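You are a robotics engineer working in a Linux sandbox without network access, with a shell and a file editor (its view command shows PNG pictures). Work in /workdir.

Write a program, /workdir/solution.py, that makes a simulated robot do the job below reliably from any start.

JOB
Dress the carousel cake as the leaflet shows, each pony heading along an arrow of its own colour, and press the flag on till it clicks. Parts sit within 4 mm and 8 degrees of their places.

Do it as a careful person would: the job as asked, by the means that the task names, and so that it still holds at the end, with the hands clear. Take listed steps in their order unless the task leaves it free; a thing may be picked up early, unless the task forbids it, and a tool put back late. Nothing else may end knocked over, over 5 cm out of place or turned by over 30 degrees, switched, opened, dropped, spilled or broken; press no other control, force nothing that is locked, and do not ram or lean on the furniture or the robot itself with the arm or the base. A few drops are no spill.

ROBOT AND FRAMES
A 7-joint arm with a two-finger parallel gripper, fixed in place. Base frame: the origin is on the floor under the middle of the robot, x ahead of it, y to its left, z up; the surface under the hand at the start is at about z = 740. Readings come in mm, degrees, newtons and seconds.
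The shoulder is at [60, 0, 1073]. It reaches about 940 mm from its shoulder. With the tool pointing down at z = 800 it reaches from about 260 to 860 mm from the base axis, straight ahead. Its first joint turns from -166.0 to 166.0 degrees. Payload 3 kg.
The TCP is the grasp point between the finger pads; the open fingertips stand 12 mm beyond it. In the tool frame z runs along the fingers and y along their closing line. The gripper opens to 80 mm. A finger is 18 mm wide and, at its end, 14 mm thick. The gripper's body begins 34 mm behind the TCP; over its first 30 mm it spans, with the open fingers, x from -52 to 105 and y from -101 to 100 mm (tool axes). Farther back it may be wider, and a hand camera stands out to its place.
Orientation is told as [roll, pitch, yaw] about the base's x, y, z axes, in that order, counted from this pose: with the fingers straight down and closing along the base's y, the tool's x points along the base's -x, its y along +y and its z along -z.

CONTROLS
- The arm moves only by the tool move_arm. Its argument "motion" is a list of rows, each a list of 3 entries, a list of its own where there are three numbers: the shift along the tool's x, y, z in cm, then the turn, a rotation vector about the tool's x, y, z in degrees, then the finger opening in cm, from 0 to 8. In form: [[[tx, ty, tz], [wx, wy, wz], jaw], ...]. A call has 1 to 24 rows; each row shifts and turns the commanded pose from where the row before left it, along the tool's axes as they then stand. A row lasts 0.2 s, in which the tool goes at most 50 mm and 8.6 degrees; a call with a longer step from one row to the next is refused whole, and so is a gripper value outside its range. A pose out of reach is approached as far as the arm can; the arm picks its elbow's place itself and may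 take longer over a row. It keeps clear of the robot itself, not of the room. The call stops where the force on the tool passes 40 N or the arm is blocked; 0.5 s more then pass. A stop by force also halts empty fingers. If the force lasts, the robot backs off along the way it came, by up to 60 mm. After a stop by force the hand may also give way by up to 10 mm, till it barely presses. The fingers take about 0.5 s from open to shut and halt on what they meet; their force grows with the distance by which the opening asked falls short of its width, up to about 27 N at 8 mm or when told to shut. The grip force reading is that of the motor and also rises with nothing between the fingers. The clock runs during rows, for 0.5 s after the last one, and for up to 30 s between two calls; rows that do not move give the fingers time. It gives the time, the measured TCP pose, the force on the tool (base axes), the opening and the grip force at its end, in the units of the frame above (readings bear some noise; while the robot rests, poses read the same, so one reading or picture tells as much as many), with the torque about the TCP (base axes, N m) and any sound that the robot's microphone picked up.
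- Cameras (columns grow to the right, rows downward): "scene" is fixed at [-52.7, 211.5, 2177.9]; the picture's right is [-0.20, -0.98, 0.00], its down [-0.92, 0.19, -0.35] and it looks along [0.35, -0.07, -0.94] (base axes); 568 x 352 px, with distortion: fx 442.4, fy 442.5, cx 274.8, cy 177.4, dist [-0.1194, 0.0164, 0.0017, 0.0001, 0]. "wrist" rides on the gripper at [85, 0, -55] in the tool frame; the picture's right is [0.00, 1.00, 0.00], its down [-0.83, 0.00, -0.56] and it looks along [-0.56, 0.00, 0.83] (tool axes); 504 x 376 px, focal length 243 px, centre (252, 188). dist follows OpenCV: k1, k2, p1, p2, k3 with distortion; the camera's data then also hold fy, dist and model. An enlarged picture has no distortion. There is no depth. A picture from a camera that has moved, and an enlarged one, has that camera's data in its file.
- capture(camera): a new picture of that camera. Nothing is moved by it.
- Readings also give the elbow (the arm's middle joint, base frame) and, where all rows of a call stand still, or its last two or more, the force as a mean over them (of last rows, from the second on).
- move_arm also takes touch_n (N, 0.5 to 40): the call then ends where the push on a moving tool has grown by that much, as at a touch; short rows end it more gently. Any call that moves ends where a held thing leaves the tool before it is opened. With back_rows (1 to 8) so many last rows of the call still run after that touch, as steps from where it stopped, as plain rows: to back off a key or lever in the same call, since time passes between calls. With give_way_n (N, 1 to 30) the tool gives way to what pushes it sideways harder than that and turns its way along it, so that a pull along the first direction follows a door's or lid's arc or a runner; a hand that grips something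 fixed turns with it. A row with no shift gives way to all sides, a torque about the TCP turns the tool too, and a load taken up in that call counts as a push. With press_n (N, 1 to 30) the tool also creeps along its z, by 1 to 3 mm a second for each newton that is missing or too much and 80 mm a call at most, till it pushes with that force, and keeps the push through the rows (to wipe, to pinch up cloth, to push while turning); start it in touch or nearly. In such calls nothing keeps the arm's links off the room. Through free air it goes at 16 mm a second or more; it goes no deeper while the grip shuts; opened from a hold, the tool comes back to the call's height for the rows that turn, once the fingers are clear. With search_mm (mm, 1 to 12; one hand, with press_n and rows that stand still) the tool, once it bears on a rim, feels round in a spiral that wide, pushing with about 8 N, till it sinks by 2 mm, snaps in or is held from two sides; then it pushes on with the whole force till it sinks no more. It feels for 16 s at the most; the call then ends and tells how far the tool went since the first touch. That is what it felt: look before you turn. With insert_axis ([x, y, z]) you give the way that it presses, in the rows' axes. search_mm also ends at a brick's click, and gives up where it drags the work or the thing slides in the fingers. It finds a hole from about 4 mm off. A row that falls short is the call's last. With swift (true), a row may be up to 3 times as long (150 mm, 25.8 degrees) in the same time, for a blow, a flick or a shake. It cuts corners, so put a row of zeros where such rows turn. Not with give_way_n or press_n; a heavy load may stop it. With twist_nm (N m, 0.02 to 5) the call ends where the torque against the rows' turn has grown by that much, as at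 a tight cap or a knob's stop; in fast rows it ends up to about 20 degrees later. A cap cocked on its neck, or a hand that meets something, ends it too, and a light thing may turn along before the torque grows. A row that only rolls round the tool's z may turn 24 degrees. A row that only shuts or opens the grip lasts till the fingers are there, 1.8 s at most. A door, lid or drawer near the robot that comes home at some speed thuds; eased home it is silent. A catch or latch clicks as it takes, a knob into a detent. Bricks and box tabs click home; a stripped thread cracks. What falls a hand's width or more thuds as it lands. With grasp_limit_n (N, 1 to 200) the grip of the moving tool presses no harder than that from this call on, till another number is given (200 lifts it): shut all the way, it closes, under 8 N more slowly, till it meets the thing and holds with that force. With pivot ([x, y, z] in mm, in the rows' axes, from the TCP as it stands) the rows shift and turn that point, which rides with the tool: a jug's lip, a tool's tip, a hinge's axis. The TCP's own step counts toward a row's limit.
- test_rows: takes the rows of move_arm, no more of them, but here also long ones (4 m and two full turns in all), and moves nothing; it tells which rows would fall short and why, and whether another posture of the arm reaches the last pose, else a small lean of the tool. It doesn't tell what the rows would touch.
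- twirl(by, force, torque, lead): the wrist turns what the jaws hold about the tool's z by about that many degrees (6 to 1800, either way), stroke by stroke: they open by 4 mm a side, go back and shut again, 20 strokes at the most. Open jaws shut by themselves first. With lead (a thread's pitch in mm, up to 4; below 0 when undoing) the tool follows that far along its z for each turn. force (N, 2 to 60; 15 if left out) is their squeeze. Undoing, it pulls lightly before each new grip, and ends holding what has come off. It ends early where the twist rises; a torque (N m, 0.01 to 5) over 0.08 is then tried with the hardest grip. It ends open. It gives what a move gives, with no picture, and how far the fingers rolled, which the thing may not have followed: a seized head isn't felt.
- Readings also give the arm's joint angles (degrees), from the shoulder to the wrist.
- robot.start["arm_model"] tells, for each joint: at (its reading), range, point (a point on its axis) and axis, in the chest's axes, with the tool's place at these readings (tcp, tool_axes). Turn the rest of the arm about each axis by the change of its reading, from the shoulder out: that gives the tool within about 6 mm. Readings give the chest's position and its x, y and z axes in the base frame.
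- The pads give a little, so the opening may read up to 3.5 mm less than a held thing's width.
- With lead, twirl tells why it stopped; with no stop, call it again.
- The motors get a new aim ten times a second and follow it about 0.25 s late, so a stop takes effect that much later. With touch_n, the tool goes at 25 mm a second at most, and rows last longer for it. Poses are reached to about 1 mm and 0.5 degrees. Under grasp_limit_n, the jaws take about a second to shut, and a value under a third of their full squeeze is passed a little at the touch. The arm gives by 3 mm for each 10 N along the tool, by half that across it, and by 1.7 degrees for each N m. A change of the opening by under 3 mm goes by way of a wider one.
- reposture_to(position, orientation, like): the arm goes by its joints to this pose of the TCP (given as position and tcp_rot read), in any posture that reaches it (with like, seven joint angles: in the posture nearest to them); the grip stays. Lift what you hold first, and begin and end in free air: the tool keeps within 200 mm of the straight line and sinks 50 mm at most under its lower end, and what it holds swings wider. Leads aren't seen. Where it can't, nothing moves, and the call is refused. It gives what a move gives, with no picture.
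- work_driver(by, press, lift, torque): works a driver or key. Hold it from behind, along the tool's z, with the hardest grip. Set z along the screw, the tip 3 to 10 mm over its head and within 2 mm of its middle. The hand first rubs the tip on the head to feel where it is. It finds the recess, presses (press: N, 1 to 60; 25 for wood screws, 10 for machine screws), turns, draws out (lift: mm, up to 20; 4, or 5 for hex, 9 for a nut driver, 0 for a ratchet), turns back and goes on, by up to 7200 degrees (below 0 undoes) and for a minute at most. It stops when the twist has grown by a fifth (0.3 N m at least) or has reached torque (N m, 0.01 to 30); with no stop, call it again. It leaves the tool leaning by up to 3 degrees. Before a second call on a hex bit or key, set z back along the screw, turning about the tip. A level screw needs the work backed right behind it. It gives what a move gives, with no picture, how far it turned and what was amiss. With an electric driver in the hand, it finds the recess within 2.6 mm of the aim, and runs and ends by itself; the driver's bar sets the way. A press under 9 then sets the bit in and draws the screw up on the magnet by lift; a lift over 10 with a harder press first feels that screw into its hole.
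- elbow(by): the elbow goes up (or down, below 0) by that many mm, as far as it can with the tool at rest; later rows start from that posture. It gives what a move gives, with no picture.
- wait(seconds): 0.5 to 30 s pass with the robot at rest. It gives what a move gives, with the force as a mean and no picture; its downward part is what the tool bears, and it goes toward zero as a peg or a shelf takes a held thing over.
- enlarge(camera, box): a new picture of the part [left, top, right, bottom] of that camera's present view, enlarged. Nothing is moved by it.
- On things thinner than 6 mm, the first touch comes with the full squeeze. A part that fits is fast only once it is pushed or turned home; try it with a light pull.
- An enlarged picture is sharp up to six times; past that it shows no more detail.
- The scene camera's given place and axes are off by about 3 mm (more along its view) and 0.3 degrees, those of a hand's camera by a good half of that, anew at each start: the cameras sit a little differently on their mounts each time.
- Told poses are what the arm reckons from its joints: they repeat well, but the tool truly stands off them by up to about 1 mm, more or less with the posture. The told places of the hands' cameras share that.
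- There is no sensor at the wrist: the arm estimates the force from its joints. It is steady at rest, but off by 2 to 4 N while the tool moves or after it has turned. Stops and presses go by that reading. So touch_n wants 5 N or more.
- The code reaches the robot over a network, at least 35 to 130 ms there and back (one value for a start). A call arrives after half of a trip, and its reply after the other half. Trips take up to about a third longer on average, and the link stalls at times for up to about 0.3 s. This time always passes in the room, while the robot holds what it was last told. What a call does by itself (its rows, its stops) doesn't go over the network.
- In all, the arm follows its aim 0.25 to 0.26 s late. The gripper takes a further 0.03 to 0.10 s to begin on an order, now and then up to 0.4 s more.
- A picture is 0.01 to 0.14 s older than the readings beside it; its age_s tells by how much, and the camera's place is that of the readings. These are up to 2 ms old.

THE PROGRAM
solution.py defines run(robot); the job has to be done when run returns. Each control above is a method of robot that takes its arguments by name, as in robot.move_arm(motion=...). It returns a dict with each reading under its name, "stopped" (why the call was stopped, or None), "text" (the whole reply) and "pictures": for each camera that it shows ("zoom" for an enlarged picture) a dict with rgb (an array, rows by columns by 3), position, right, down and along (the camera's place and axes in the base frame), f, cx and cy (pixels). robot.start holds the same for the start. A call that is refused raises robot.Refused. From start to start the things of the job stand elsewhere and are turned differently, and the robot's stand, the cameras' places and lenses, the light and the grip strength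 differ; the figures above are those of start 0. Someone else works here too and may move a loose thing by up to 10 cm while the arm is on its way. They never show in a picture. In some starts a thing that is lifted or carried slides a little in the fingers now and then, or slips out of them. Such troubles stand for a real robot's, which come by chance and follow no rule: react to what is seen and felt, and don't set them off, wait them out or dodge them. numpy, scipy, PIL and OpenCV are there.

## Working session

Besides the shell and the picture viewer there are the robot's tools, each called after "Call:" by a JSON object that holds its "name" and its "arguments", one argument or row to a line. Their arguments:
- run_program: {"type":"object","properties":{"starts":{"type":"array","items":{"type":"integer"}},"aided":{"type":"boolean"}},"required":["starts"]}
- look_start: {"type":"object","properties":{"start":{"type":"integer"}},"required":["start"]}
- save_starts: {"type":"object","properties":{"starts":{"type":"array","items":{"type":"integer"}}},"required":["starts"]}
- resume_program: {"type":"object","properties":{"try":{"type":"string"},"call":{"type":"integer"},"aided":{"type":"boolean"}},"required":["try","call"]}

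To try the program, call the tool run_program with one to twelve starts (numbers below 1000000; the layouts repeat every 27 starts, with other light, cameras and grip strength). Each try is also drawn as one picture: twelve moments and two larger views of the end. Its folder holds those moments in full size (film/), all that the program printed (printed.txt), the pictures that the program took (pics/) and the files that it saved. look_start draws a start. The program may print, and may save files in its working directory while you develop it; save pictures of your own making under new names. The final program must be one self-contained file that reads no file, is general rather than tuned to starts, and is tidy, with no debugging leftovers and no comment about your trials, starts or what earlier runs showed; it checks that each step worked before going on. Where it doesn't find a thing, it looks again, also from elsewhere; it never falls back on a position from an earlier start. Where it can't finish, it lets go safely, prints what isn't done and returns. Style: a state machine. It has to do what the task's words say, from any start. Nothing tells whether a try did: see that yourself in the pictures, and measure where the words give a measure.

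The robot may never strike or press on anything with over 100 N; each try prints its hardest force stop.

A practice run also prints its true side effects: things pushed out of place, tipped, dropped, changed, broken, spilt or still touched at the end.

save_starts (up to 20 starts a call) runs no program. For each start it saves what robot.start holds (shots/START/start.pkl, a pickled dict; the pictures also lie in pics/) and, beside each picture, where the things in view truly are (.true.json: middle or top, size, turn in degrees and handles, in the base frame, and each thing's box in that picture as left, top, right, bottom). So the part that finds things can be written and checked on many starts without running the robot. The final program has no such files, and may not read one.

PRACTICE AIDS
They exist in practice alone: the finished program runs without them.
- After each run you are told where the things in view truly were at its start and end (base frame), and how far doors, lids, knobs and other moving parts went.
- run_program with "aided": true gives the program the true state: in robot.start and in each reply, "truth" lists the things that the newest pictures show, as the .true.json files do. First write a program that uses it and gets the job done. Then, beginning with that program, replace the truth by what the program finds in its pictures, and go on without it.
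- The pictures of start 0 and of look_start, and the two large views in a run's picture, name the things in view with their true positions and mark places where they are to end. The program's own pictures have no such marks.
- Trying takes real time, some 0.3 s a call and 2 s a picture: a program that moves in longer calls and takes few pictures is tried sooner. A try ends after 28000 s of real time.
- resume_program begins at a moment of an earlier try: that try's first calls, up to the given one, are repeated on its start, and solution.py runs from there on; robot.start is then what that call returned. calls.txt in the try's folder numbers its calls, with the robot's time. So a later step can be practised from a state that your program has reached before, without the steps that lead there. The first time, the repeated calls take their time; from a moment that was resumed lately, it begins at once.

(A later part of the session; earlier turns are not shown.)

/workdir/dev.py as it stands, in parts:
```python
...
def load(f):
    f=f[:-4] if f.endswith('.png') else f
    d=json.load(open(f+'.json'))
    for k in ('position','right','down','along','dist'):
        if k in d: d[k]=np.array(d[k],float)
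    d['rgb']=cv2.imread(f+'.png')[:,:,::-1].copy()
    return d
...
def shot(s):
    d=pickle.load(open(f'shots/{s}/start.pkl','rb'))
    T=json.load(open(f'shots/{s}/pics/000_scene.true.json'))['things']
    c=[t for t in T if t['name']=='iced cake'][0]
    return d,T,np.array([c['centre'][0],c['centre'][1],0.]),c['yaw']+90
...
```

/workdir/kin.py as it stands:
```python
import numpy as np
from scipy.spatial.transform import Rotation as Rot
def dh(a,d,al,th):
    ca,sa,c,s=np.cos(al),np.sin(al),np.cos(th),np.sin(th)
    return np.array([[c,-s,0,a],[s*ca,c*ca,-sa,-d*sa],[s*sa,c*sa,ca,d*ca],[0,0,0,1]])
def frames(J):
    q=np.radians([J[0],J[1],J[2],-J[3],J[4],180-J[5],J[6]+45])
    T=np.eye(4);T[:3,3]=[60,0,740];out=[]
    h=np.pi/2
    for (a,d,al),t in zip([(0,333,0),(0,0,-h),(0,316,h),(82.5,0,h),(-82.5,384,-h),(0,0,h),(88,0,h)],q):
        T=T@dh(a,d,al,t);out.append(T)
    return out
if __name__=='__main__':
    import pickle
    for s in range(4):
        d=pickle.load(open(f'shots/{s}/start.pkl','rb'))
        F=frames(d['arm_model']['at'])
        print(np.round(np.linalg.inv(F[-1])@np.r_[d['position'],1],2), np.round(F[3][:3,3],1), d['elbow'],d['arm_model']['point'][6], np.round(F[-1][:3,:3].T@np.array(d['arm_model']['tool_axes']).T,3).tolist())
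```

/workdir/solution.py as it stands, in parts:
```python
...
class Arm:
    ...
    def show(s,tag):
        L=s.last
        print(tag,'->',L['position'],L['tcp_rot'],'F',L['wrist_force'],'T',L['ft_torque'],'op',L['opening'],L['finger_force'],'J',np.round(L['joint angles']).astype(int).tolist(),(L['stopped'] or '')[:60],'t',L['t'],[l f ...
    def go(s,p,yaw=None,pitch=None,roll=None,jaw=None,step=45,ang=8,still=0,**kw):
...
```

View /workdir/pics/t.png

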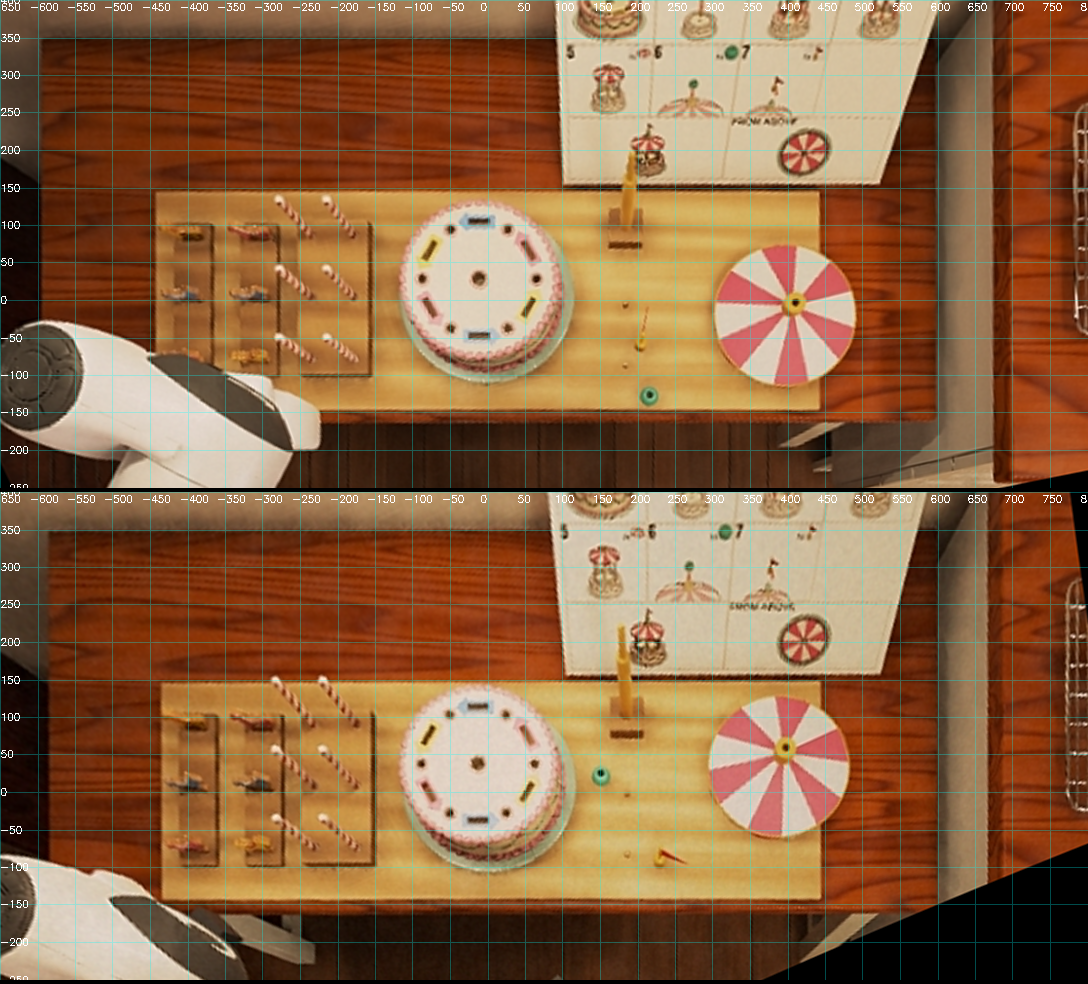

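```bash
cd /workdir
mkdir -p src; cat > src/a_geometry.py <<'E'
"""Dress the carousel cake: pole, ponies, candy sticks, canopy, bead and flag, in the leaflet's order.

Lengths are in mm and angles in degrees, in the robot's base frame unless a name says otherwise.
"""
import functools
import itertools

import cv2
import numpy as np
from scipy import ndimage
from scipy.optimize import least_squares
from scipy.spatial.transform import Rotation

# ----------------------------------------------------------------------------------------------
# Sizes of the kit
# ----------------------------------------------------------------------------------------------
TABLE_Z = 740.0
BOARD_THICKNESS = 12.0
BOARD_HALF = (143.0, 440.0)
CAKE_HEIGHT = 78.0
RING_RADIUS = 70.0
HOLE_DEPTH = 26.0
TAB_DEPTH = 14.0
POLE_LENGTH = 222.0
POLE_SHOULDER = 162.0
STICK_LENGTH = 135.0
CANOPY_HEIGHT = 72.0
BEAD_HEIGHT = 20.0
FLAG_HEIGHT = 68.0
PONY_OUTLINE = np.array([
    (-13, 0), (13, 0), (13, 14), (18, 14), (18, 18), (13, 19), (13, 30), (16, 35), (17, 43), (22, 40), (25, 42),
    (25, 46), (18, 55), (17, 60), (14, 56), (10, 56), (6, 51), (2, 42), (-6, 41.5), (-13, 43.5), (-17, 42),
    (-21, 44), (-25, 39), (-25, 29), (-22, 29), (-21, 37), (-16, 28), (-16, 19), (-18, 18), (-18, 14), (-13, 14)],
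    float)

UP = np.array([0.0, 0.0, 1.0])
TOOL_DOWN = np.diag([-1.0, 1.0, -1.0])


# ----------------------------------------------------------------------------------------------
# Geometry
# ----------------------------------------------------------------------------------------------
def heading(angle):
    """The level unit vector at this angle from the base's x."""
    angle = np.radians(angle)
    return np.stack([np.cos(angle), np.sin(angle), np.zeros_like(angle)], -1)


def bearing(vector):
    return np.degrees(np.arctan2(vector[..., 1], vector[..., 0]))


def wrap(angle, period=360.0):
    return (angle + period / 2) % period - period / 2


def unit(vector):
    return vector / np.maximum(np.linalg.norm(vector, axis=-1, keepdims=True), 1e-9)


def rotation(vector):
    return Rotation.from_rotvec(vector, degrees=True).as_matrix()


def rotation_vector(matrix):
    return Rotation.from_matrix(matrix).as_rotvec(degrees=True)


def pose(position=(0, 0, 0), axes=None):
    result = np.eye(4)
    result[:3, 3] = position
    if axes is not None:
        result[:3, :3] = axes
    return result


def upright(position, yaw=0.0):
    return pose(position, rotation(UP * yaw))


def tool_pose(position, yaw, pitch=0.0, roll=0.0):
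    """A pose of the tool; with a positive pitch the hand leans along the yaw and its camera rises."""
    return pose(position, Rotation.from_euler('xyz', [roll, pitch, yaw], degrees=True).as_matrix() @ TOOL_DOWN)


def shifted(frame, shift):
    result = np.array(frame)
    result[..., :3, 3] += shift
    return result


def inverse(frame):
    return np.linalg.inv(frame)


def transform(frame, points):
    return points @ np.swapaxes(frame[..., :3, :3], -1, -2) + frame[..., None, :3, 3]


def place_of(frame):
    return frame[..., :3, 3]


def yaw_of(frame):
    return bearing(frame[..., :3, 0])


def tilt_of(frame):
    return np.degrees(np.arccos(np.clip(frame[..., 2, 2], -1, 1)))


def circle(radius, height, count):
    return heading(np.arange(count) * 360.0 / count) * radius + UP * height


def along_outline(corners, spacing):
    """Points spaced along a closed polygon, with the direction of the side that each lies on."""
    points, directions = [], []
    for start, end in zip(corners, np.roll(corners, -1, 0)):
        count = max(1, int(round(np.linalg.norm(end - start) / spacing)))
        points.append(start + np.outer((np.arange(count) + 0.5) / count, end - start))
        directions.append(np.tile(unit(end - start), (count, 1)))
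    return np.vstack(points), np.vstack(directions)


def in_xz(points, y=0.0):
    return np.column_stack([points[:, 0], np.full(len(points), y), points[:, 1]])
E
cat > src/b_planning.py <<'E'


# ----------------------------------------------------------------------------------------------
# Solid shapes, as rows of balls (x, y, z, radius) in each thing's own frame
# ----------------------------------------------------------------------------------------------
def balls(points, radius):
    return np.column_stack([points, np.full(len(points), float(radius))])


def rod(bottom, top, radius):
    heights = np.linspace(bottom + radius, top - radius, int((top - bottom) / radius) + 1)
    return balls(np.outer(heights, UP), radius)


def hoops(*rings):
    return np.vstack([balls(circle(radius, height, int(radius * 6.3 / size) + 1), size)
                      for radius, height, size in rings])


def slab(xs, ys, z, size):
    return balls(np.array([(x, y, z) for x in np.arange(xs[0], xs[1] + 1, size)
                           for y in np.arange(ys[0], ys[1] + 1, size)]), size)


def placed(frame, shape):
    return np.column_stack([transform(frame, shape[:, :3]), shape[:, 3]])


SHAPES = {
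    'cake': hoops((94, 76, 6), (88, 62, 10), (88, 45, 10), (88, 30, 10), (92, 14, 10), (110, 5, 6),
                  (76, 66, 12), (58, 66, 12), (40, 66, 12), (20, 66, 12)),
    'pole': np.vstack([rod(0, POLE_SHOULDER + 4, 8), rod(POLE_SHOULDER, POLE_LENGTH, 4)]),
    'stand': slab((-14, 14), (-14, 14), 13, 9.3),
    'stick': rod(0, STICK_LENGTH, 5),
    'pony': np.vstack([balls(in_xz(along_outline(PONY_OUTLINE, 5)[0], y), 0.5) for y in (-3.5, 3.5)]),
    'canopy': np.vstack([hoops((87, 6, 6), (87, 16, 6), (72, 20, 8), (58, 26, 8), (44, 32, 8), (28, 39, 8)),
                         rod(40, CANOPY_HEIGHT + 2, 13)]),
    'bead': balls(np.array([[0, 0, BEAD_HEIGHT / 2]]), 12.5),
    'flag': np.vstack([rod(-2, 29, 8), rod(24, FLAG_HEIGHT, 3),
                       balls(in_xz(np.array([(8, 60), (8, 48), (18, 57), (18, 51), (27, 54), (35, 54)])), 3)]),
}


def furniture(board):
    """The leaflet on its easel behind the board, as balls."""
    rise, across = np.meshgrid(np.arange(0, 301, 15.0), np.arange(-520, -99, 15.0))
    sheet = np.column_stack([163 + 0.52 * rise.ravel(), across.ravel(), 0.86 * rise.ravel() - BOARD_THICKNESS - 4])
    return placed(board, balls(sheet, 11))


# ----------------------------------------------------------------------------------------------
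# The arm's kinematics and its room to move
# ----------------------------------------------------------------------------------------------
LINKS = ((0, 0, 0), (0, 0, -90), (0, 316, 90), (82.5, 0, 90), (-82.5, 384, -90), (0, 0, 90), (88, 0, 90))
JOINT_SIGN = np.array([1, 1, 1, -1, 1, -1, 1.0])
JOINT_ZERO = np.array([0, 0, 0, 0, 0, 180, 45.0])
FLANGE_TO_TOOL = upright((0, 0, 207), 135.0)
LINK_BALLS = {
    2: [(0, 0, -60, 62), (82, 40, 0, 64)],
    3: [(0, 0, 0, 64), (0, 0, 55, 64), (-82, 100, 0, 62)],
    4: [(0, 0, -250, 60), (0, 15, -200, 58), (0, 55, -165, 45), (0, 78, -125, 38), (0, 88, -90, 38),
        (0, 92, -55, 40), (0, 82, 0, 58), (0, 35, 0, 54)],
    5: [(0, 0, 10, 56), (45, 10, 10, 54), (88, -10, 0, 50), (88, 40, 0, 50)],
}
# Parts of the hand in the tool's frame: middle, half sizes, and widening in x per mm towards the wrist.
HAND_BOXES = np.array([
    (0, 0, -70, 25.5, 102, 36, 0.17), (-40, 0, -62, 12, 15, 19, 0), (91, 0, -63, 18, 15, 17, 0),
    (52, 0, -80, 26, 6, 14, 0), (0, 0, -135, 45, 45, 30, 0), (0, -65, -128, 40, 26, 22, 0),
    (0, 72, -114, 8, 32, 10, 0)])
CORNERS = np.array(list(itertools.product((-1.0, 1.0), repeat=3)))
SWIVELS = (0.0, -0.2, 0.2, -0.4, 0.4, -0.6, 0.6)


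def hand_boxes(opening):
    fingers = [(0, side * (opening / 2 + offset), z, width, thickness, length, 0) for side in (-1, 1)
               for offset, z, width, thickness, length in ((7, 3, 9, 7, 9), (11, -10, 10, 8, 5), (16, -24, 11, 9, 10))]
    return np.vstack([HAND_BOXES, fingers])


def hand_corners(opening):
    boxes = hand_boxes(opening)
    offsets = CORNERS[None] * boxes[:, None, 3:6]
    offsets[..., 0] -= CORNERS[None, :, 0] * offsets[..., 2] * boxes[:, None, 6]
    return (boxes[:, None, :3] + offsets).reshape(-1, 3)


def hand_gap(tool, opening, obstacles):
    """The least distance from the hand to these balls."""
    local = (obstacles[:, :3] - tool[:3, 3]) @ tool[:3, :3]
    near = np.linalg.norm(local + UP * 70, axis=1) < 175
    if not near.any():
        return 50.0
    boxes = hand_boxes(opening)
    offset = local[near, None, :] - boxes[None, :, :3]
    outside = np.abs(offset) - boxes[None, :, 3:6]
    outside[..., 0] += np.clip(offset[..., 2], -boxes[:, 5], boxes[:, 5]) * boxes[:, 6]
    distance = np.linalg.norm(np.maximum(outside, 0), axis=2) + np.minimum(outside.max(2), 0)
    return min(50.0, (distance.min(1) - obstacles[near, 3]).min())


def ball_gap(movers, obstacles):
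    """The least distance between each set of balls in movers (sets, balls, 4) and the obstacles."""
    if not len(obstacles):
        return np.full(len(movers), 200.0)
    flat = movers.reshape(-1, 4)
    square = ((flat[:, :3] ** 2).sum(1)[:, None] + (obstacles[:, :3] ** 2).sum(1)
              - 2 * flat[:, :3] @ obstacles[:, :3].T)
    distance = (np.sqrt(np.maximum(square, 0)) - obstacles[:, 3]).min(1) - flat[:, 3]
    return distance.reshape(len(movers), -1).min(1)


class Kinematics:
    """Forward and inverse kinematics for many postures at once."""

    def __init__(self, start):
        model = start['arm_model']
        self.shoulder = np.array(start['chest position']) + model['point'][0]
        self.low, self.high = np.array(model['range'], float).T
        self.fixed = [pose((a, 0, 0), rotation([twist, 0, 0])) @ pose((0, 0, d)) for a, d, twist in LINKS]

    def frames(self, joints):
        angles = np.radians(np.atleast_2d(joints) * JOINT_SIGN + JOINT_ZERO)
        turn = np.tile(np.eye(4), angles.shape + (1, 1))
        turn[..., 0, 0] = turn[..., 1, 1] = np.cos(angles)
        turn[..., 1, 0] = np.sin(angles)
        turn[..., 0, 1] = -turn[..., 1, 0]
        frame, result = pose(self.shoulder), []
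        for index, fixed in enumerate(self.fixed):
            frame = frame @ fixed @ turn[:, index]
            result.append(frame)
        return np.stack(result + [frame @ FLANGE_TO_TOOL], 1)

    def tool(self, joints):
        return self.frames(joints)[:, 7]

    def link_balls(self, joints):
        frames = self.frames(joints)
        shapes = {link: np.array(rows, float) for link, rows in LINK_BALLS.items()}
        centres = np.concatenate([transform(frames[:, link], rows[:, :3]) for link, rows in shapes.items()], 1)
        radii = np.concatenate([rows[:, 3] for rows in shapes.values()])
        return np.dstack([centres, np.tile(radii, (len(centres), 1))])

    def margin(self, joints):
        """How far the postures are from a joint's end or a stretched elbow."""
        limits = np.minimum(joints - self.low, self.high - joints).min(-1)
        return np.minimum(limits, joints[..., 3] - 32)

    def solve(self, tools, joints, swivel=None, rounds=12):
        """Postures near the given ones that reach the tool poses; swivel leans the plane of the elbow."""
        joints = np.array(joints, float)
        for count in range(rounds + 1):
            frames = self.frames(joints)
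            axes = frames[:, :7, :3, 2] * JOINT_SIGN[:, None]
            miss = np.hstack([(place_of(tools) - place_of(frames[:, 7])) / 300,
                              np.radians(rotation_vector(tools[:, :3, :3] @ frames[:, 7, :3, :3].swapaxes(1, 2)))])
            slope = np.dstack([np.cross(axes, place_of(frames[:, 7:] - frames[:, :7])) / 300, axes])
            if count == rounds:
                return joints, np.abs(miss).max(1) < 0.002
            if swivel is not None:
                lean = np.cross(axes, axes[:, 3:4])[..., 2] * (np.arange(7) < 3)
                miss = np.column_stack([miss, swivel - axes[:, 3, 2]])
                slope = np.dstack([slope, lean])
            normal = slope.swapaxes(1, 2) @ slope + 2e-4 * np.eye(miss.shape[1])
            step = np.degrees(slope @ np.linalg.solve(normal, miss[..., None]))[..., 0]
            joints += step * np.minimum(1, 20 / (np.abs(step).max(1, keepdims=True) + 1e-9))

    def postures(self, tools, swivels=SWIVELS):
        """All postures that reach the tool poses: (index of the pose, joints, swivel)."""
        wrist = place_of(tools) - 207 * tools[:, :3, 2] - self.shoulder
        seeds = np.tile([0, 10, 0, 110, 0, 60, 0.0], (len(tools), 1))
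        seeds[:, 0] = bearing(wrist)
        seeds[:, 6] = seeds[:, 0] - bearing(tools[:, :3, 1]) + 90
        level, _ = self.solve(tools, seeds, 0.0, 14)
        index = np.repeat(np.arange(len(tools)), len(swivels))
        swivel = np.tile(swivels, len(tools))
        joints, reached = self.solve(tools[index], level[index], swivel, 14)
        middle = (self.low + self.high) / 2
        joints = middle + wrap(joints - middle)
        good = reached & (self.margin(joints) > 4)
        return index[good], joints[good], swivel[good]


class Approach:
    """A straight way from a hover pose to a working pose, with the postures along it."""

    def __init__(self, index, tools, joints, cost):
        self.index, self.tools, self.joints, self.cost = index, tools, joints, cost

    @property
    def goal(self):
        return self.tools[0]

    @property
    def hover(self):
        return self.joints[-1]


def crowding(gap, least, wanted):
    """A cost that rises as a gap shrinks from what is wanted, and is endless below the least."""
    return np.where(gap < least, np.inf, 10 * np.clip((wanted - gap) / (wanted - least), 0, 1) ** 2)


class Planner:
    """Chooses postures and ways that keep the hand, the arm and the load off everything known."""

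    def __init__(self, start):
        self.kinematics = Kinematics(start)
        self.board = None
        self.things = {}

    def put(self, name, kind, frame):
        self.things[name] = placed(frame, SHAPES[kind])

    def obstacles(self, ignore=()):
        shapes = [shape for name, shape in self.things.items() if name not in ignore]
        return np.vstack(shapes + [np.zeros((0, 4))])

    def room_gap(self, points, radii=0.0):
        """The least distance from each set of points to the table, the board and the wall behind them."""
        if self.board is None:
            return (points[..., 2] - radii - TABLE_Z - 280).min(-1)
        local = transform(inverse(self.board), points)
        over_board = (np.abs(local[..., :2]) < np.add(BOARD_HALF, 4)).all(-1)
        floor = local[..., 2] + np.where(over_board, 0, BOARD_THICKNESS)
        return (np.minimum(floor, 345 - local[..., 0]) - radii).min(-1)

    def hand_gaps(self, tools, opening, obstacles):
        gaps = np.array([hand_gap(tool, opening, obstacles) for tool in tools])
        corners = transform(tools, hand_corners(opening))
        fingers = len(HAND_BOXES) * len(CORNERS)
        return np.minimum(gaps, np.minimum(self.room_gap(corners[:, :fingers]),
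                                           self.room_gap(corners[:, fingers:]) + 10))

    def arm_gaps(self, joints, obstacles):
        links = self.kinematics.link_balls(joints)
        tall = obstacles[obstacles[:, 2] + obstacles[:, 3] > (links[..., 2] - links[..., 3]).min() - 60]
        return np.minimum(ball_gap(links, tall), self.room_gap(links[..., :3], links[..., 3]))

    def approaches(self, goals, lift, opening, ignore=(), least=2.5):
        """For each goal that can be come to from straight above, the way with the best posture."""
        goals, obstacles = np.array(goals), self.obstacles(ignore)
        rises = np.unique(np.minimum(np.r_[0, 10, 22, 36:lift + 25:25], lift))
        costs = np.full(len(goals), np.inf)
        for index, goal in enumerate(goals):
            if self.hand_gaps(goal[None], opening, obstacles)[0] >= least:
                column = np.array([shifted(goal, UP * rise) for rise in rises])
                costs[index] = crowding(self.hand_gaps(column, opening, obstacles).min(), least, 16)
        free = np.flatnonzero(np.isfinite(costs))
        if not len(free):
            return []
        which, joints, swivel = self.kinematics.postures(goals[free])
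        if not len(which):
            return []
        which, track, good = free[which], [joints], True
        for rise in rises[1:]:
            joints, reached = self.kinematics.solve(shifted(goals[which], UP * rise), joints, rounds=3)
            track.append(joints)
            good &= reached
        track = np.stack(track, 1)
        cost = (costs[which] + 4 * np.abs(swivel) + 0.5 * crowding(self.kinematics.margin(track).min(1), 4, 25)
                + 0.3 * crowding(np.abs(track[..., 4]).max(1) * -1.0, -150, -50))
        best = {}
        for row in np.argsort(cost):
            index = which[row]
            if good[row] and cost[row] < (best[index].cost if index in best else np.inf):
                total = cost[row] + crowding(self.arm_gaps(track[row], obstacles).min(), 8, 45)
                if total < (best[index].cost if index in best else np.inf):
                    column = np.array([shifted(goals[index], UP * rise) for rise in rises])
                    best[index] = Approach(index, column, track[row], total)
        return sorted(best.values(), key=lambda approach: approach.cost)

    def gaps_on_way(self, start, end, opening, load):
        count = int(np.abs(end - start).max() / 2.5) + 3
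        joints = start + np.outer(np.linspace(0, 1, count), end - start)
        tools, obstacles = self.kinematics.tool(joints), self.obstacles()
        gaps = np.minimum(self.hand_gaps(tools, opening, obstacles), self.arm_gaps(joints, obstacles))
        if load is not None:
            carried = np.dstack([transform(tools, load[:, :3]), np.tile(load[:, 3], (count, 1))])
            high = obstacles[obstacles[:, 2] + obstacles[:, 3] > carried[..., 2].min() - 60]
            gaps = np.minimum(gaps, np.minimum(ball_gap(carried, high), self.room_gap(carried[..., :3], load[:, 3])))
        return gaps, place_of(tools)

    def raised(self, joints, height):
        """A posture like this one with the tool at least this high, drawn in if the arm needs it."""
        tool = self.kinematics.tool(joints)[0]
        inward = -heading(bearing(place_of(tool) - self.kinematics.shoulder))
        for pull in (0, 60, 130, 200):
            goal = shifted(tool, UP * max(0, height - tool[2, 3]) + inward * pull)
            result, reached = self.kinematics.solve(goal[None], joints[None])
            if reached[0] and self.kinematics.margin(result[0]) > 3:
                return result[0]
        return joints

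    def route(self, start, end, opening, load):
        """Postures to pass through on a clear way between two postures, or None."""
        ways = [[end]]
        for height in (1120, 1200, 1280):
            first, last = self.raised(start, height), self.raised(end, height)
            ways += [[last, end], [first, end], [self.raised((start + end) / 2, height), end], [first, last, end]]
        best, best_room = None, 0.0
        for way in ways:
            legs = [self.gaps_on_way(a, b, opening, load) for a, b in zip([start] + way, way)]
            gaps, points = (np.concatenate(part) for part in zip(*legs))
            slack = [gaps[i] - 3 + 0.15 * np.linalg.norm(points - points[i], axis=1) for i in (0, -1)]
            room = (gaps - np.minimum(30, np.minimum(*slack))).min()
            if room >= 0:
                return way
            if gaps.min() > min(8, gaps[0] - 1, gaps[-1] - 1) and (best is None or room > best_room):
                best, best_room = way, room
        return best
E
cat > build.sh <<'E'
cat src/a_*.py src/b_*.py src/c_*.py src/d_*.py src/e_*.py 2>/dev/null > core.py
E
sh build.sh
cat > off1.py <<'E'
from core import *
from dev import shot
import time,sys
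def world(s):
    d,T,c,psi=shot(s)
    pl=Planner(d); pl.board=upright(c+heading(psi)*-3+UP*752,psi); pl.things['leaflet']=furniture(pl.board)
    cake=upright(c+UP*752,psi); pl.put('cake','cake',cake); P={}
    for i,t in enumerate(T):
        k=[k for k in ('pony','stick','pole','canopy','bead') if k in t['name']]
        if k:
            f=upright([t['centre'][0],t['centre'][1],t['foot_top_z'][0]],t['yaw']); pl.put(f'{k[0]}{i}',k[0],f); P[f'{k[0]}{i}']=(f,t['name'])
    return pl,cake,P,psi
if __name__=='__main__':
  grips=[(x,z,y,p) for x,z,y in ((-16,42,180),(15,47,0)) for p in (24,30,36)]
  G=[tool_pose((x,0,z),y,p) for x,z,y,p in grips]
  for s in range(27):
    t0=time.time()
    pl,cake,P,psi=world(s)
    pole=[k for k in P if 'pole' in k][0]; pl.put(pole,'pole',shifted(cake,UP*52))
    pon=[k for k in P if 'pony' in k]; line=''
    for k in pon:
        A=pl.approaches([P[k][0]@g for g in G],160,22,ignore=pon); c={a.index:a.cost for a in A}
        line+=' '.join('%2.0f'%c[i] if i in c else ' -' for i in range(len(G)))+'|'
    line+='|'
    for k in range(6):
        f=cake@upright(heading(60.*k)*70+UP*64,60*k+90)
        A=pl.approaches([f@g for g in G],220,18,ignore=pon); c={a.index:a.cost for a in A}
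        line+=' '.join('%2.0f'%c[i] if i in c else ' -' for i in range(len(G)))+'|'
    print('%2d'%s,line,'%.0f'%(time.time()-t0))
E
OMP_NUM_THREADS=1 python3 off1.py
```

```text
 0  0  0  0  4  2  4| 9  0  0  -  -  -| 2  1  4  0  0  1| -  -  -  9  0  0| 0  0  0  3  1  3| 9  0  0  -  -  -||18  8  3 14  7  2|14  8  4 13  8  3| 9  4  3  -  -  -| 9  4  3 16 11  8| -  -  - 11  6  3| - 15 10 17  8  2| 1
 1  0  0  -  3  2  3| 9  0  0  -  -  -| 3  2  4  -  -  -| -  -  - 10  -  -| -  -  -  3  1  3| 9  0  0  -  -  -||19  8  4 14  7  2|17  8  4 10  6  2| 9  4  3 11  6  -| 8  3  3  9  5  2| 9  5  4 11  6  3| - 20 12 17  8  2| 1
 2  -  -  -  9  7  7| -  -  -  -  -  -| - 13  -  -  -  -| -  -  -  -  -  -| -  -  - 11 10 10| 9  -  -  -  -  -|| -  9  4 16  7  2|17  7  3 11  6  2|10  5  3 10  7  4| 8  3  3 13  6  3| 8  4  3 10  5  2|10  -  - 14  9  3| 1
 3  0  0  0  4  3  3| 9  0  0  -  -  -| 3  1  4  2  -  -| -  -  -  9  0  0| 0  0  2  3  2  3| 9  0  0  -  -  -||18  8  3 15  8  2|16  8  4 13  7  2| 9  4  3  -  -  -| 8  3  3 15 10  7|14 11  - 11  6  3| -  - 15 17  9  2| 1
 4  0  0  0  0  0  3| 9  0  0  -  -  -| 0  0  4  0  0  1| -  -  -  9  0  0| 0  0  0  0  0  3| 9  0  0  -  -  -||17  8  4 12  6  2|13  7  4  9  5  2| 8  3  3 15  9  5| 8  3  3  9  4  1| 8  4  4 12  7  4|12  8  6 17  8  2| 1
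 5  -  -  -  4  3  3| 9  2  -  -  -  -| 5  5  7  -  -  -| -  -  -  -  -  -| -  -  -  4  3  3| 9  0  0  -  -  -||18  8  4 16  8  2|17  8  3 11  5  2| 9  4  3  9 10  -| 8  3  3  9  4  2| 8  4  3 10  6  2| -  -  - 18  9  2| 1
 6  1  -  -  5  3  3| 9  0  0  -  -  -| 4  4  5  -  -  -| -  -  - 11  -  -| -  -  -  4  3  3| 9  0  0  -  -  -||19  8  4 16  8  2|17  8  3 11  6  2| 9  4  3 11  8  6| 8  3  3 11  6  3| 9  5  5 10  6  2| -  7  - 17  9  3| 1
 7  0  0  0  4  2  3| 9  0  0  -  -  -| 2  2  4  -  -  -| -  -  -  9  0  1| 0  4  -  3  1  3| 9  0  0  -  -  -||18  8  4 15  7  2|17  8  4 11  6  2| 9  4  3 11  8  -| 8  3  3 11  7  3|11  7  6 11  6  3| -  8 12 18  9  2| 1
 8  3  -  -  4  2  3| 9  0  4  -  -  -| 4  4  6  -  -  -| -  -  -  -  -  -| -  -  -  4  2  3| 9  0  0  -  -  -||18  8  4 15  8  2|17  8  3 11  6  2| 9  4  3  - 10  -| 8  3  3  9  5  2| 8  4  4 10  6  2| -  - 15 18  9  2| 1
 9  0  0  0  2  0  3| 9  0  0  -  -  -| 1  1  4  -  -  -| -  -  - 10  0  1| 0  1  -  2  0  3| 8  0  0  -  -  -||17  8  4 13  7  2|15  8  4 10  5  2| 9  4  3  -  8  -| 8  3  3  9  4  1| 9  5  5 11  6  3| -  -  7 17  8  2| 1
10  0  0  1  2  0  3| 8  0  0  -  -  -| 2  1  4  -  -  -| -  -  - 11  -  -| 5  -  -  1  0  3| -  1  0  -  -  -||18  8  4 13  7  2|16  8  4 10  5  1| 8  3  3  -  -  -| 8  3  3  9  4  1| 8  4  3 11  6  3| 9 17 10 18  8  2| 1
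11  0  0  0  0  0  3| 9  0  0  -  -  -| 0  0  4  0  1  -| -  -  -  9  0  0| 0  0  0  0  0  3| 9  0  0  -  -  -||17  8  4 12  7  2|13  7  4 10  5  2| 8  3  3 17 11  7| 8  3  3  9  4  1| 9  5  5 11  7  3|10 14  6 17  8  2| 1
12  2  -  -  3  1  3| 8  1  -  -  -  -| 3  3  6  -  -  -| -  -  -  -  -  -| -  -  -  2  1  2| 8  0  0  -  -  -||17  8  4 14  7  2|18  8  4 10  5  1| 9  4  3  -  5  -| 8  3  3  9  4  1| 8  4  3 11  6  3| 9 19 15 17  8  2| 1
13  0  0  0  3  1  3| 9  0  0  -  -  -| 1  0  4  0  4  -| -  -  - 10  0  0| 0  0  0  2  0  3| 9  0  0  -  -  -||17  8  3 17  8  2|15  8  4 11  6  2| 9  4  3 12  -  -| 8  3  3 11  6  3|11  8  8 11  6  3| -  -  - 17  8  2| 1
14  0  0  0  1  0  3| 9  0  0  -  -  -| 1  0  4  -  -  -| -  -  -  9  0  0| 0  0  1  1  0  3| 9  0  0  -  -  -||18  8  4 12  7  2|15  8  4 10  5  2| 8  3  3  -  -  9| 8  3  3  9  4  1| 8  4  4 11  6  3| 9 15  7 18  8  2| 1
15  0  0  -  3  1  3| 9  0  0  -  -  -| 2  2  4  -  -  -| -  -  - 11  -  -| -  -  -  2  1  3| 9  0  0  -  -  -||17  8  4 14  7  2|17  8  4 10  5  2| 9  4  3  -  -  -| 8  3  3  9  4  1| 8  4  4 11  6  3| -  -  - 17  8  2| 1
16  0  0  0  2  1  3| 9  0  0  -  -  -| 0  0  4  0  0  0| -  -  - 10  0  0| 0  0  0  1  0  3| 8  0  0  -  -  -||18  8  3 15  8  2|13  7  4 11  7  2| 8  3  3  - 12  -| 8  4  3 11  6  3|12  9  9 11  7  3| - 10  6 18  8  2| 1
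17  0  0  0  3  1  3| 9  0  0  -  -  -| 1  0  4  1  -  -| -  -  -  9  0  0| 0  0  0  2  0  3| 9  0  0  -  -  -||18  8  3 16  8  2|15  8  4 11  6  2| 9  4  3 13  9  -| 8  3  3 11  6  3|11  7  7 11  6  3| -  -  - 17  8  2| 1
18  -  -  -  4  2  3| -  -  -  -  -  -| 7  8 11  -  -  -| -  -  -  -  -  -| -  -  -  4  3  4| 8  0  4  -  -  -||19  9  4 15  8  2|18  8  3 10  5  1| 9  4  3 11  5  4| 8  3  3  9  4  1| 8  3  3 10  6  2| 9  -  - 18  8  2| 1
19  -  -  -  2  1  3| -  -  -  -  -  -| 7  7 10  -  -  -| -  -  -  -  -  -| -  -  -  3  2  3| 9  0  0  -  -  -||18  9  5 14  7  2|18  8  3  9  4  1| 9  4  3 10  -  -| 8  3  3  9  4  1| 8  3  3 11  6  2| 9  - 12 17  8  4| 1
20  0  0  0  4  3  3| 9  0  0  -  -  -| 3  1  4  2  -  -| -  -  -  9  0  0| 0  0  2  3  2  3| 9  0  0  -  -  -||18  8  3 15  8  2|16  8  4 13  7  2| 9  4  3  -  -  -| 8  3  3 15 10  7|14 11  - 11  6  3| -  - 15 17  9  2| 1
21  0  0  1  2  0  3| 8  0  0  -  -  -| 2  1  4  -  -  -| -  -  - 11  -  -| 6  -  -  1  0  3| -  1  0  -  -  -||18  8  4 13  7  2|16  8  4 10  5  1| 8  3  3  -  -  -| 8  3  3  9  4  1| 8  4  3 11  6  3| 9 17 10 18  8  2| 1
22  0  0  -  3  2  3| 9  0  0  -  -  -| 3  2  4  -  -  -| -  -  - 10  -  -| -  -  -  3  1  3| 9  0  0  -  -  -||19  8  4 14  7  2|17  8  4 10  6  2| 9  4  3 11  6  -| 8  3  3  9  5  2| 9  5  4 11  6  3| - 20 12 17  8  2| 1
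23  0  4  -  1  0  3| 9  1  -  -  -  -| 2  3  5  -  -  -| -  -  -  -  -  -| -  -  -  2  1  2| 9  0  0  -  -  -||18  9  4 13  7  2|18  8  4  9  4  1| 8  3  3 10  -  -| 8  3  3  9  4  1| 8  4  3 11  6  3|10 18 11 18  8  2| 1
24  -  -  -  2  1  3| -  -  -  -  -  -| 7  7 10  -  -  -| -  -  -  -  -  -| -  -  -  3  2  3| 9  0  0  -  -  -||18  9  5 14  7  2|18  8  3  9  4  1| 9  4  3 10  -  -| 8  3  3  9  4  1| 8  3  3 11  6  2| 9  - 12 17  8  4| 1
25  0  0  0  4  2  4| 9  0  0  -  -  -| 2  1  4  0  0  1| -  -  -  9  0  0| 0  0  0  3  1  3| 9  0  0  -  -  -||18  8  3 14  7  2|14  8  4 13  8  3| 9  4  3  -  -  -| 9  4  3 16 11  8| -  -  - 11  6  3| - 15 10 17  8  2| 1
26  0  0  -  3  2  3| 9  0  0  -  -  -| 3  2  4  -  -  -| -  -  - 10  -  -| -  -  -  3  1  3| 9  0  0  -  -  -||19  8  4 14  7  2|17  8  4 10  6  2| 9  4  3 11  6  -| 8  3  3  9  5  2| 9  5  4 11  6  3| - 20 12 17  8  2| 1
```

```bash
cd /workdir; ls; cat build.sh; cat src/a_geometry.py
```

```text
body.py
build.sh
core.py
dev.py
kin.py
lib0.py
m1.py
m2.py
mont.py
off1.py
ov.py
pics
runs
shots
solution.py
src
start0
summ.py
tile.py
cat src/a_*.py src/b_*.py src/c_*.py src/d_*.py src/e_*.py 2>/dev/null > core.py
"""Dress the carousel cake: pole, ponies, candy sticks, canopy, bead and flag, in the leaflet's order.

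Lengths are in mm and angles in degrees, in the robot's base frame unless a name says otherwise.
"""
import functools
import itertools

import cv2
import numpy as np
from scipy import ndimage
from scipy.optimize import least_squares
from scipy.spatial.transform import Rotation

# ----------------------------------------------------------------------------------------------
# Sizes of the kit
# ----------------------------------------------------------------------------------------------
TABLE_Z = 740.0
BOARD_THICKNESS = 12.0
BOARD_HALF = (143.0, 440.0)
CAKE_HEIGHT = 78.0
RING_RADIUS = 70.0
HOLE_DEPTH = 26.0
TAB_DEPTH = 14.0
POLE_LENGTH = 222.0
POLE_SHOULDER = 162.0
STICK_LENGTH = 135.0
CANOPY_HEIGHT = 72.0
BEAD_HEIGHT = 20.0
FLAG_HEIGHT = 68.0
PONY_OUTLINE = np.array([
    (-13, 0), (13, 0), (13, 14), (18, 14), (18, 18), (13, 19), (13, 30), (16, 35), (17, 43), (22, 40), (25, 42),
    (25, 46), (18, 55), (17, 60), (14, 56), (10, 56), (6, 51), (2, 42), (-6, 41.5), (-13, 43.5), (-17, 42),
    (-21, 44), (-25, 39), (-25, 29), (-22, 29), (-21, 37), (-16, 28), (-16, 19), (-18, 18), (-18, 14), (-13, 14)],
    float)

UP = np.array([0.0, 0.0, 1.0])
TOOL_DOWN = np.diag([-1.0, 1.0, -1.0])


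# ----------------------------------------------------------------------------------------------
# Geometry
# ----------------------------------------------------------------------------------------------
def heading(angle):
    """The level unit vector at this angle from the base's x."""
    angle = np.radians(angle)
    return np.stack([np.cos(angle), np.sin(angle), np.zeros_like(angle)], -1)


def bearing(vector):
    return np.degrees(np.arctan2(vector[..., 1], vector[..., 0]))


def wrap(angle, period=360.0):
    return (angle + period / 2) % period - period / 2


def unit(vector):
    return vector / np.maximum(np.linalg.norm(vector, axis=-1, keepdims=True), 1e-9)


def rotation(vector):
    return Rotation.from_rotvec(vector, degrees=True).as_matrix()


def rotation_vector(matrix):
    return Rotation.from_matrix(matrix).as_rotvec(degrees=True)


def pose(position=(0, 0, 0), axes=None):
    result = np.eye(4)
    result[:3, 3] = position
    if axes is not None:
        result[:3, :3] = axes
    return result


def upright(position, yaw=0.0):
    return pose(position, rotation(UP * yaw))


def tool_pose(position, yaw, pitch=0.0, roll=0.0):
    """A pose of the tool; with a positive pitch the hand leans along the yaw and its camera rises."""
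    return pose(position, Rotation.from_euler('xyz', [roll, pitch, yaw], degrees=True).as_matrix() @ TOOL_DOWN)


def shifted(frame, shift):
    result = np.array(frame)
    result[..., :3, 3] += shift
    return result


def inverse(frame):
    return np.linalg.inv(frame)


def transform(frame, points):
    return points @ np.swapaxes(frame[..., :3, :3], -1, -2) + frame[..., None, :3, 3]


def place_of(frame):
    return frame[..., :3, 3]


def yaw_of(frame):
    return bearing(frame[..., :3, 0])


def tilt_of(frame):
    return np.degrees(np.arccos(np.clip(frame[..., 2, 2], -1, 1)))


def circle(radius, height, count):
    return heading(np.arange(count) * 360.0 / count) * radius + UP * height


def along_outline(corners, spacing):
    """Points spaced along a closed polygon, with the direction of the side that each lies on."""
    points, directions = [], []
    for start, end in zip(corners, np.roll(corners, -1, 0)):
        count = max(1, int(round(np.linalg.norm(end - start) / spacing)))
        points.append(start + np.outer((np.arange(count) + 0.5) / count, end - start))
        directions.append(np.tile(unit(end - start), (count, 1)))
    return np.vstack(points), np.vstack(directions)


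def in_xz(points, y=0.0):
    return np.column_stack([points[:, 0], np.full(len(points), y), points[:, 1]])
```

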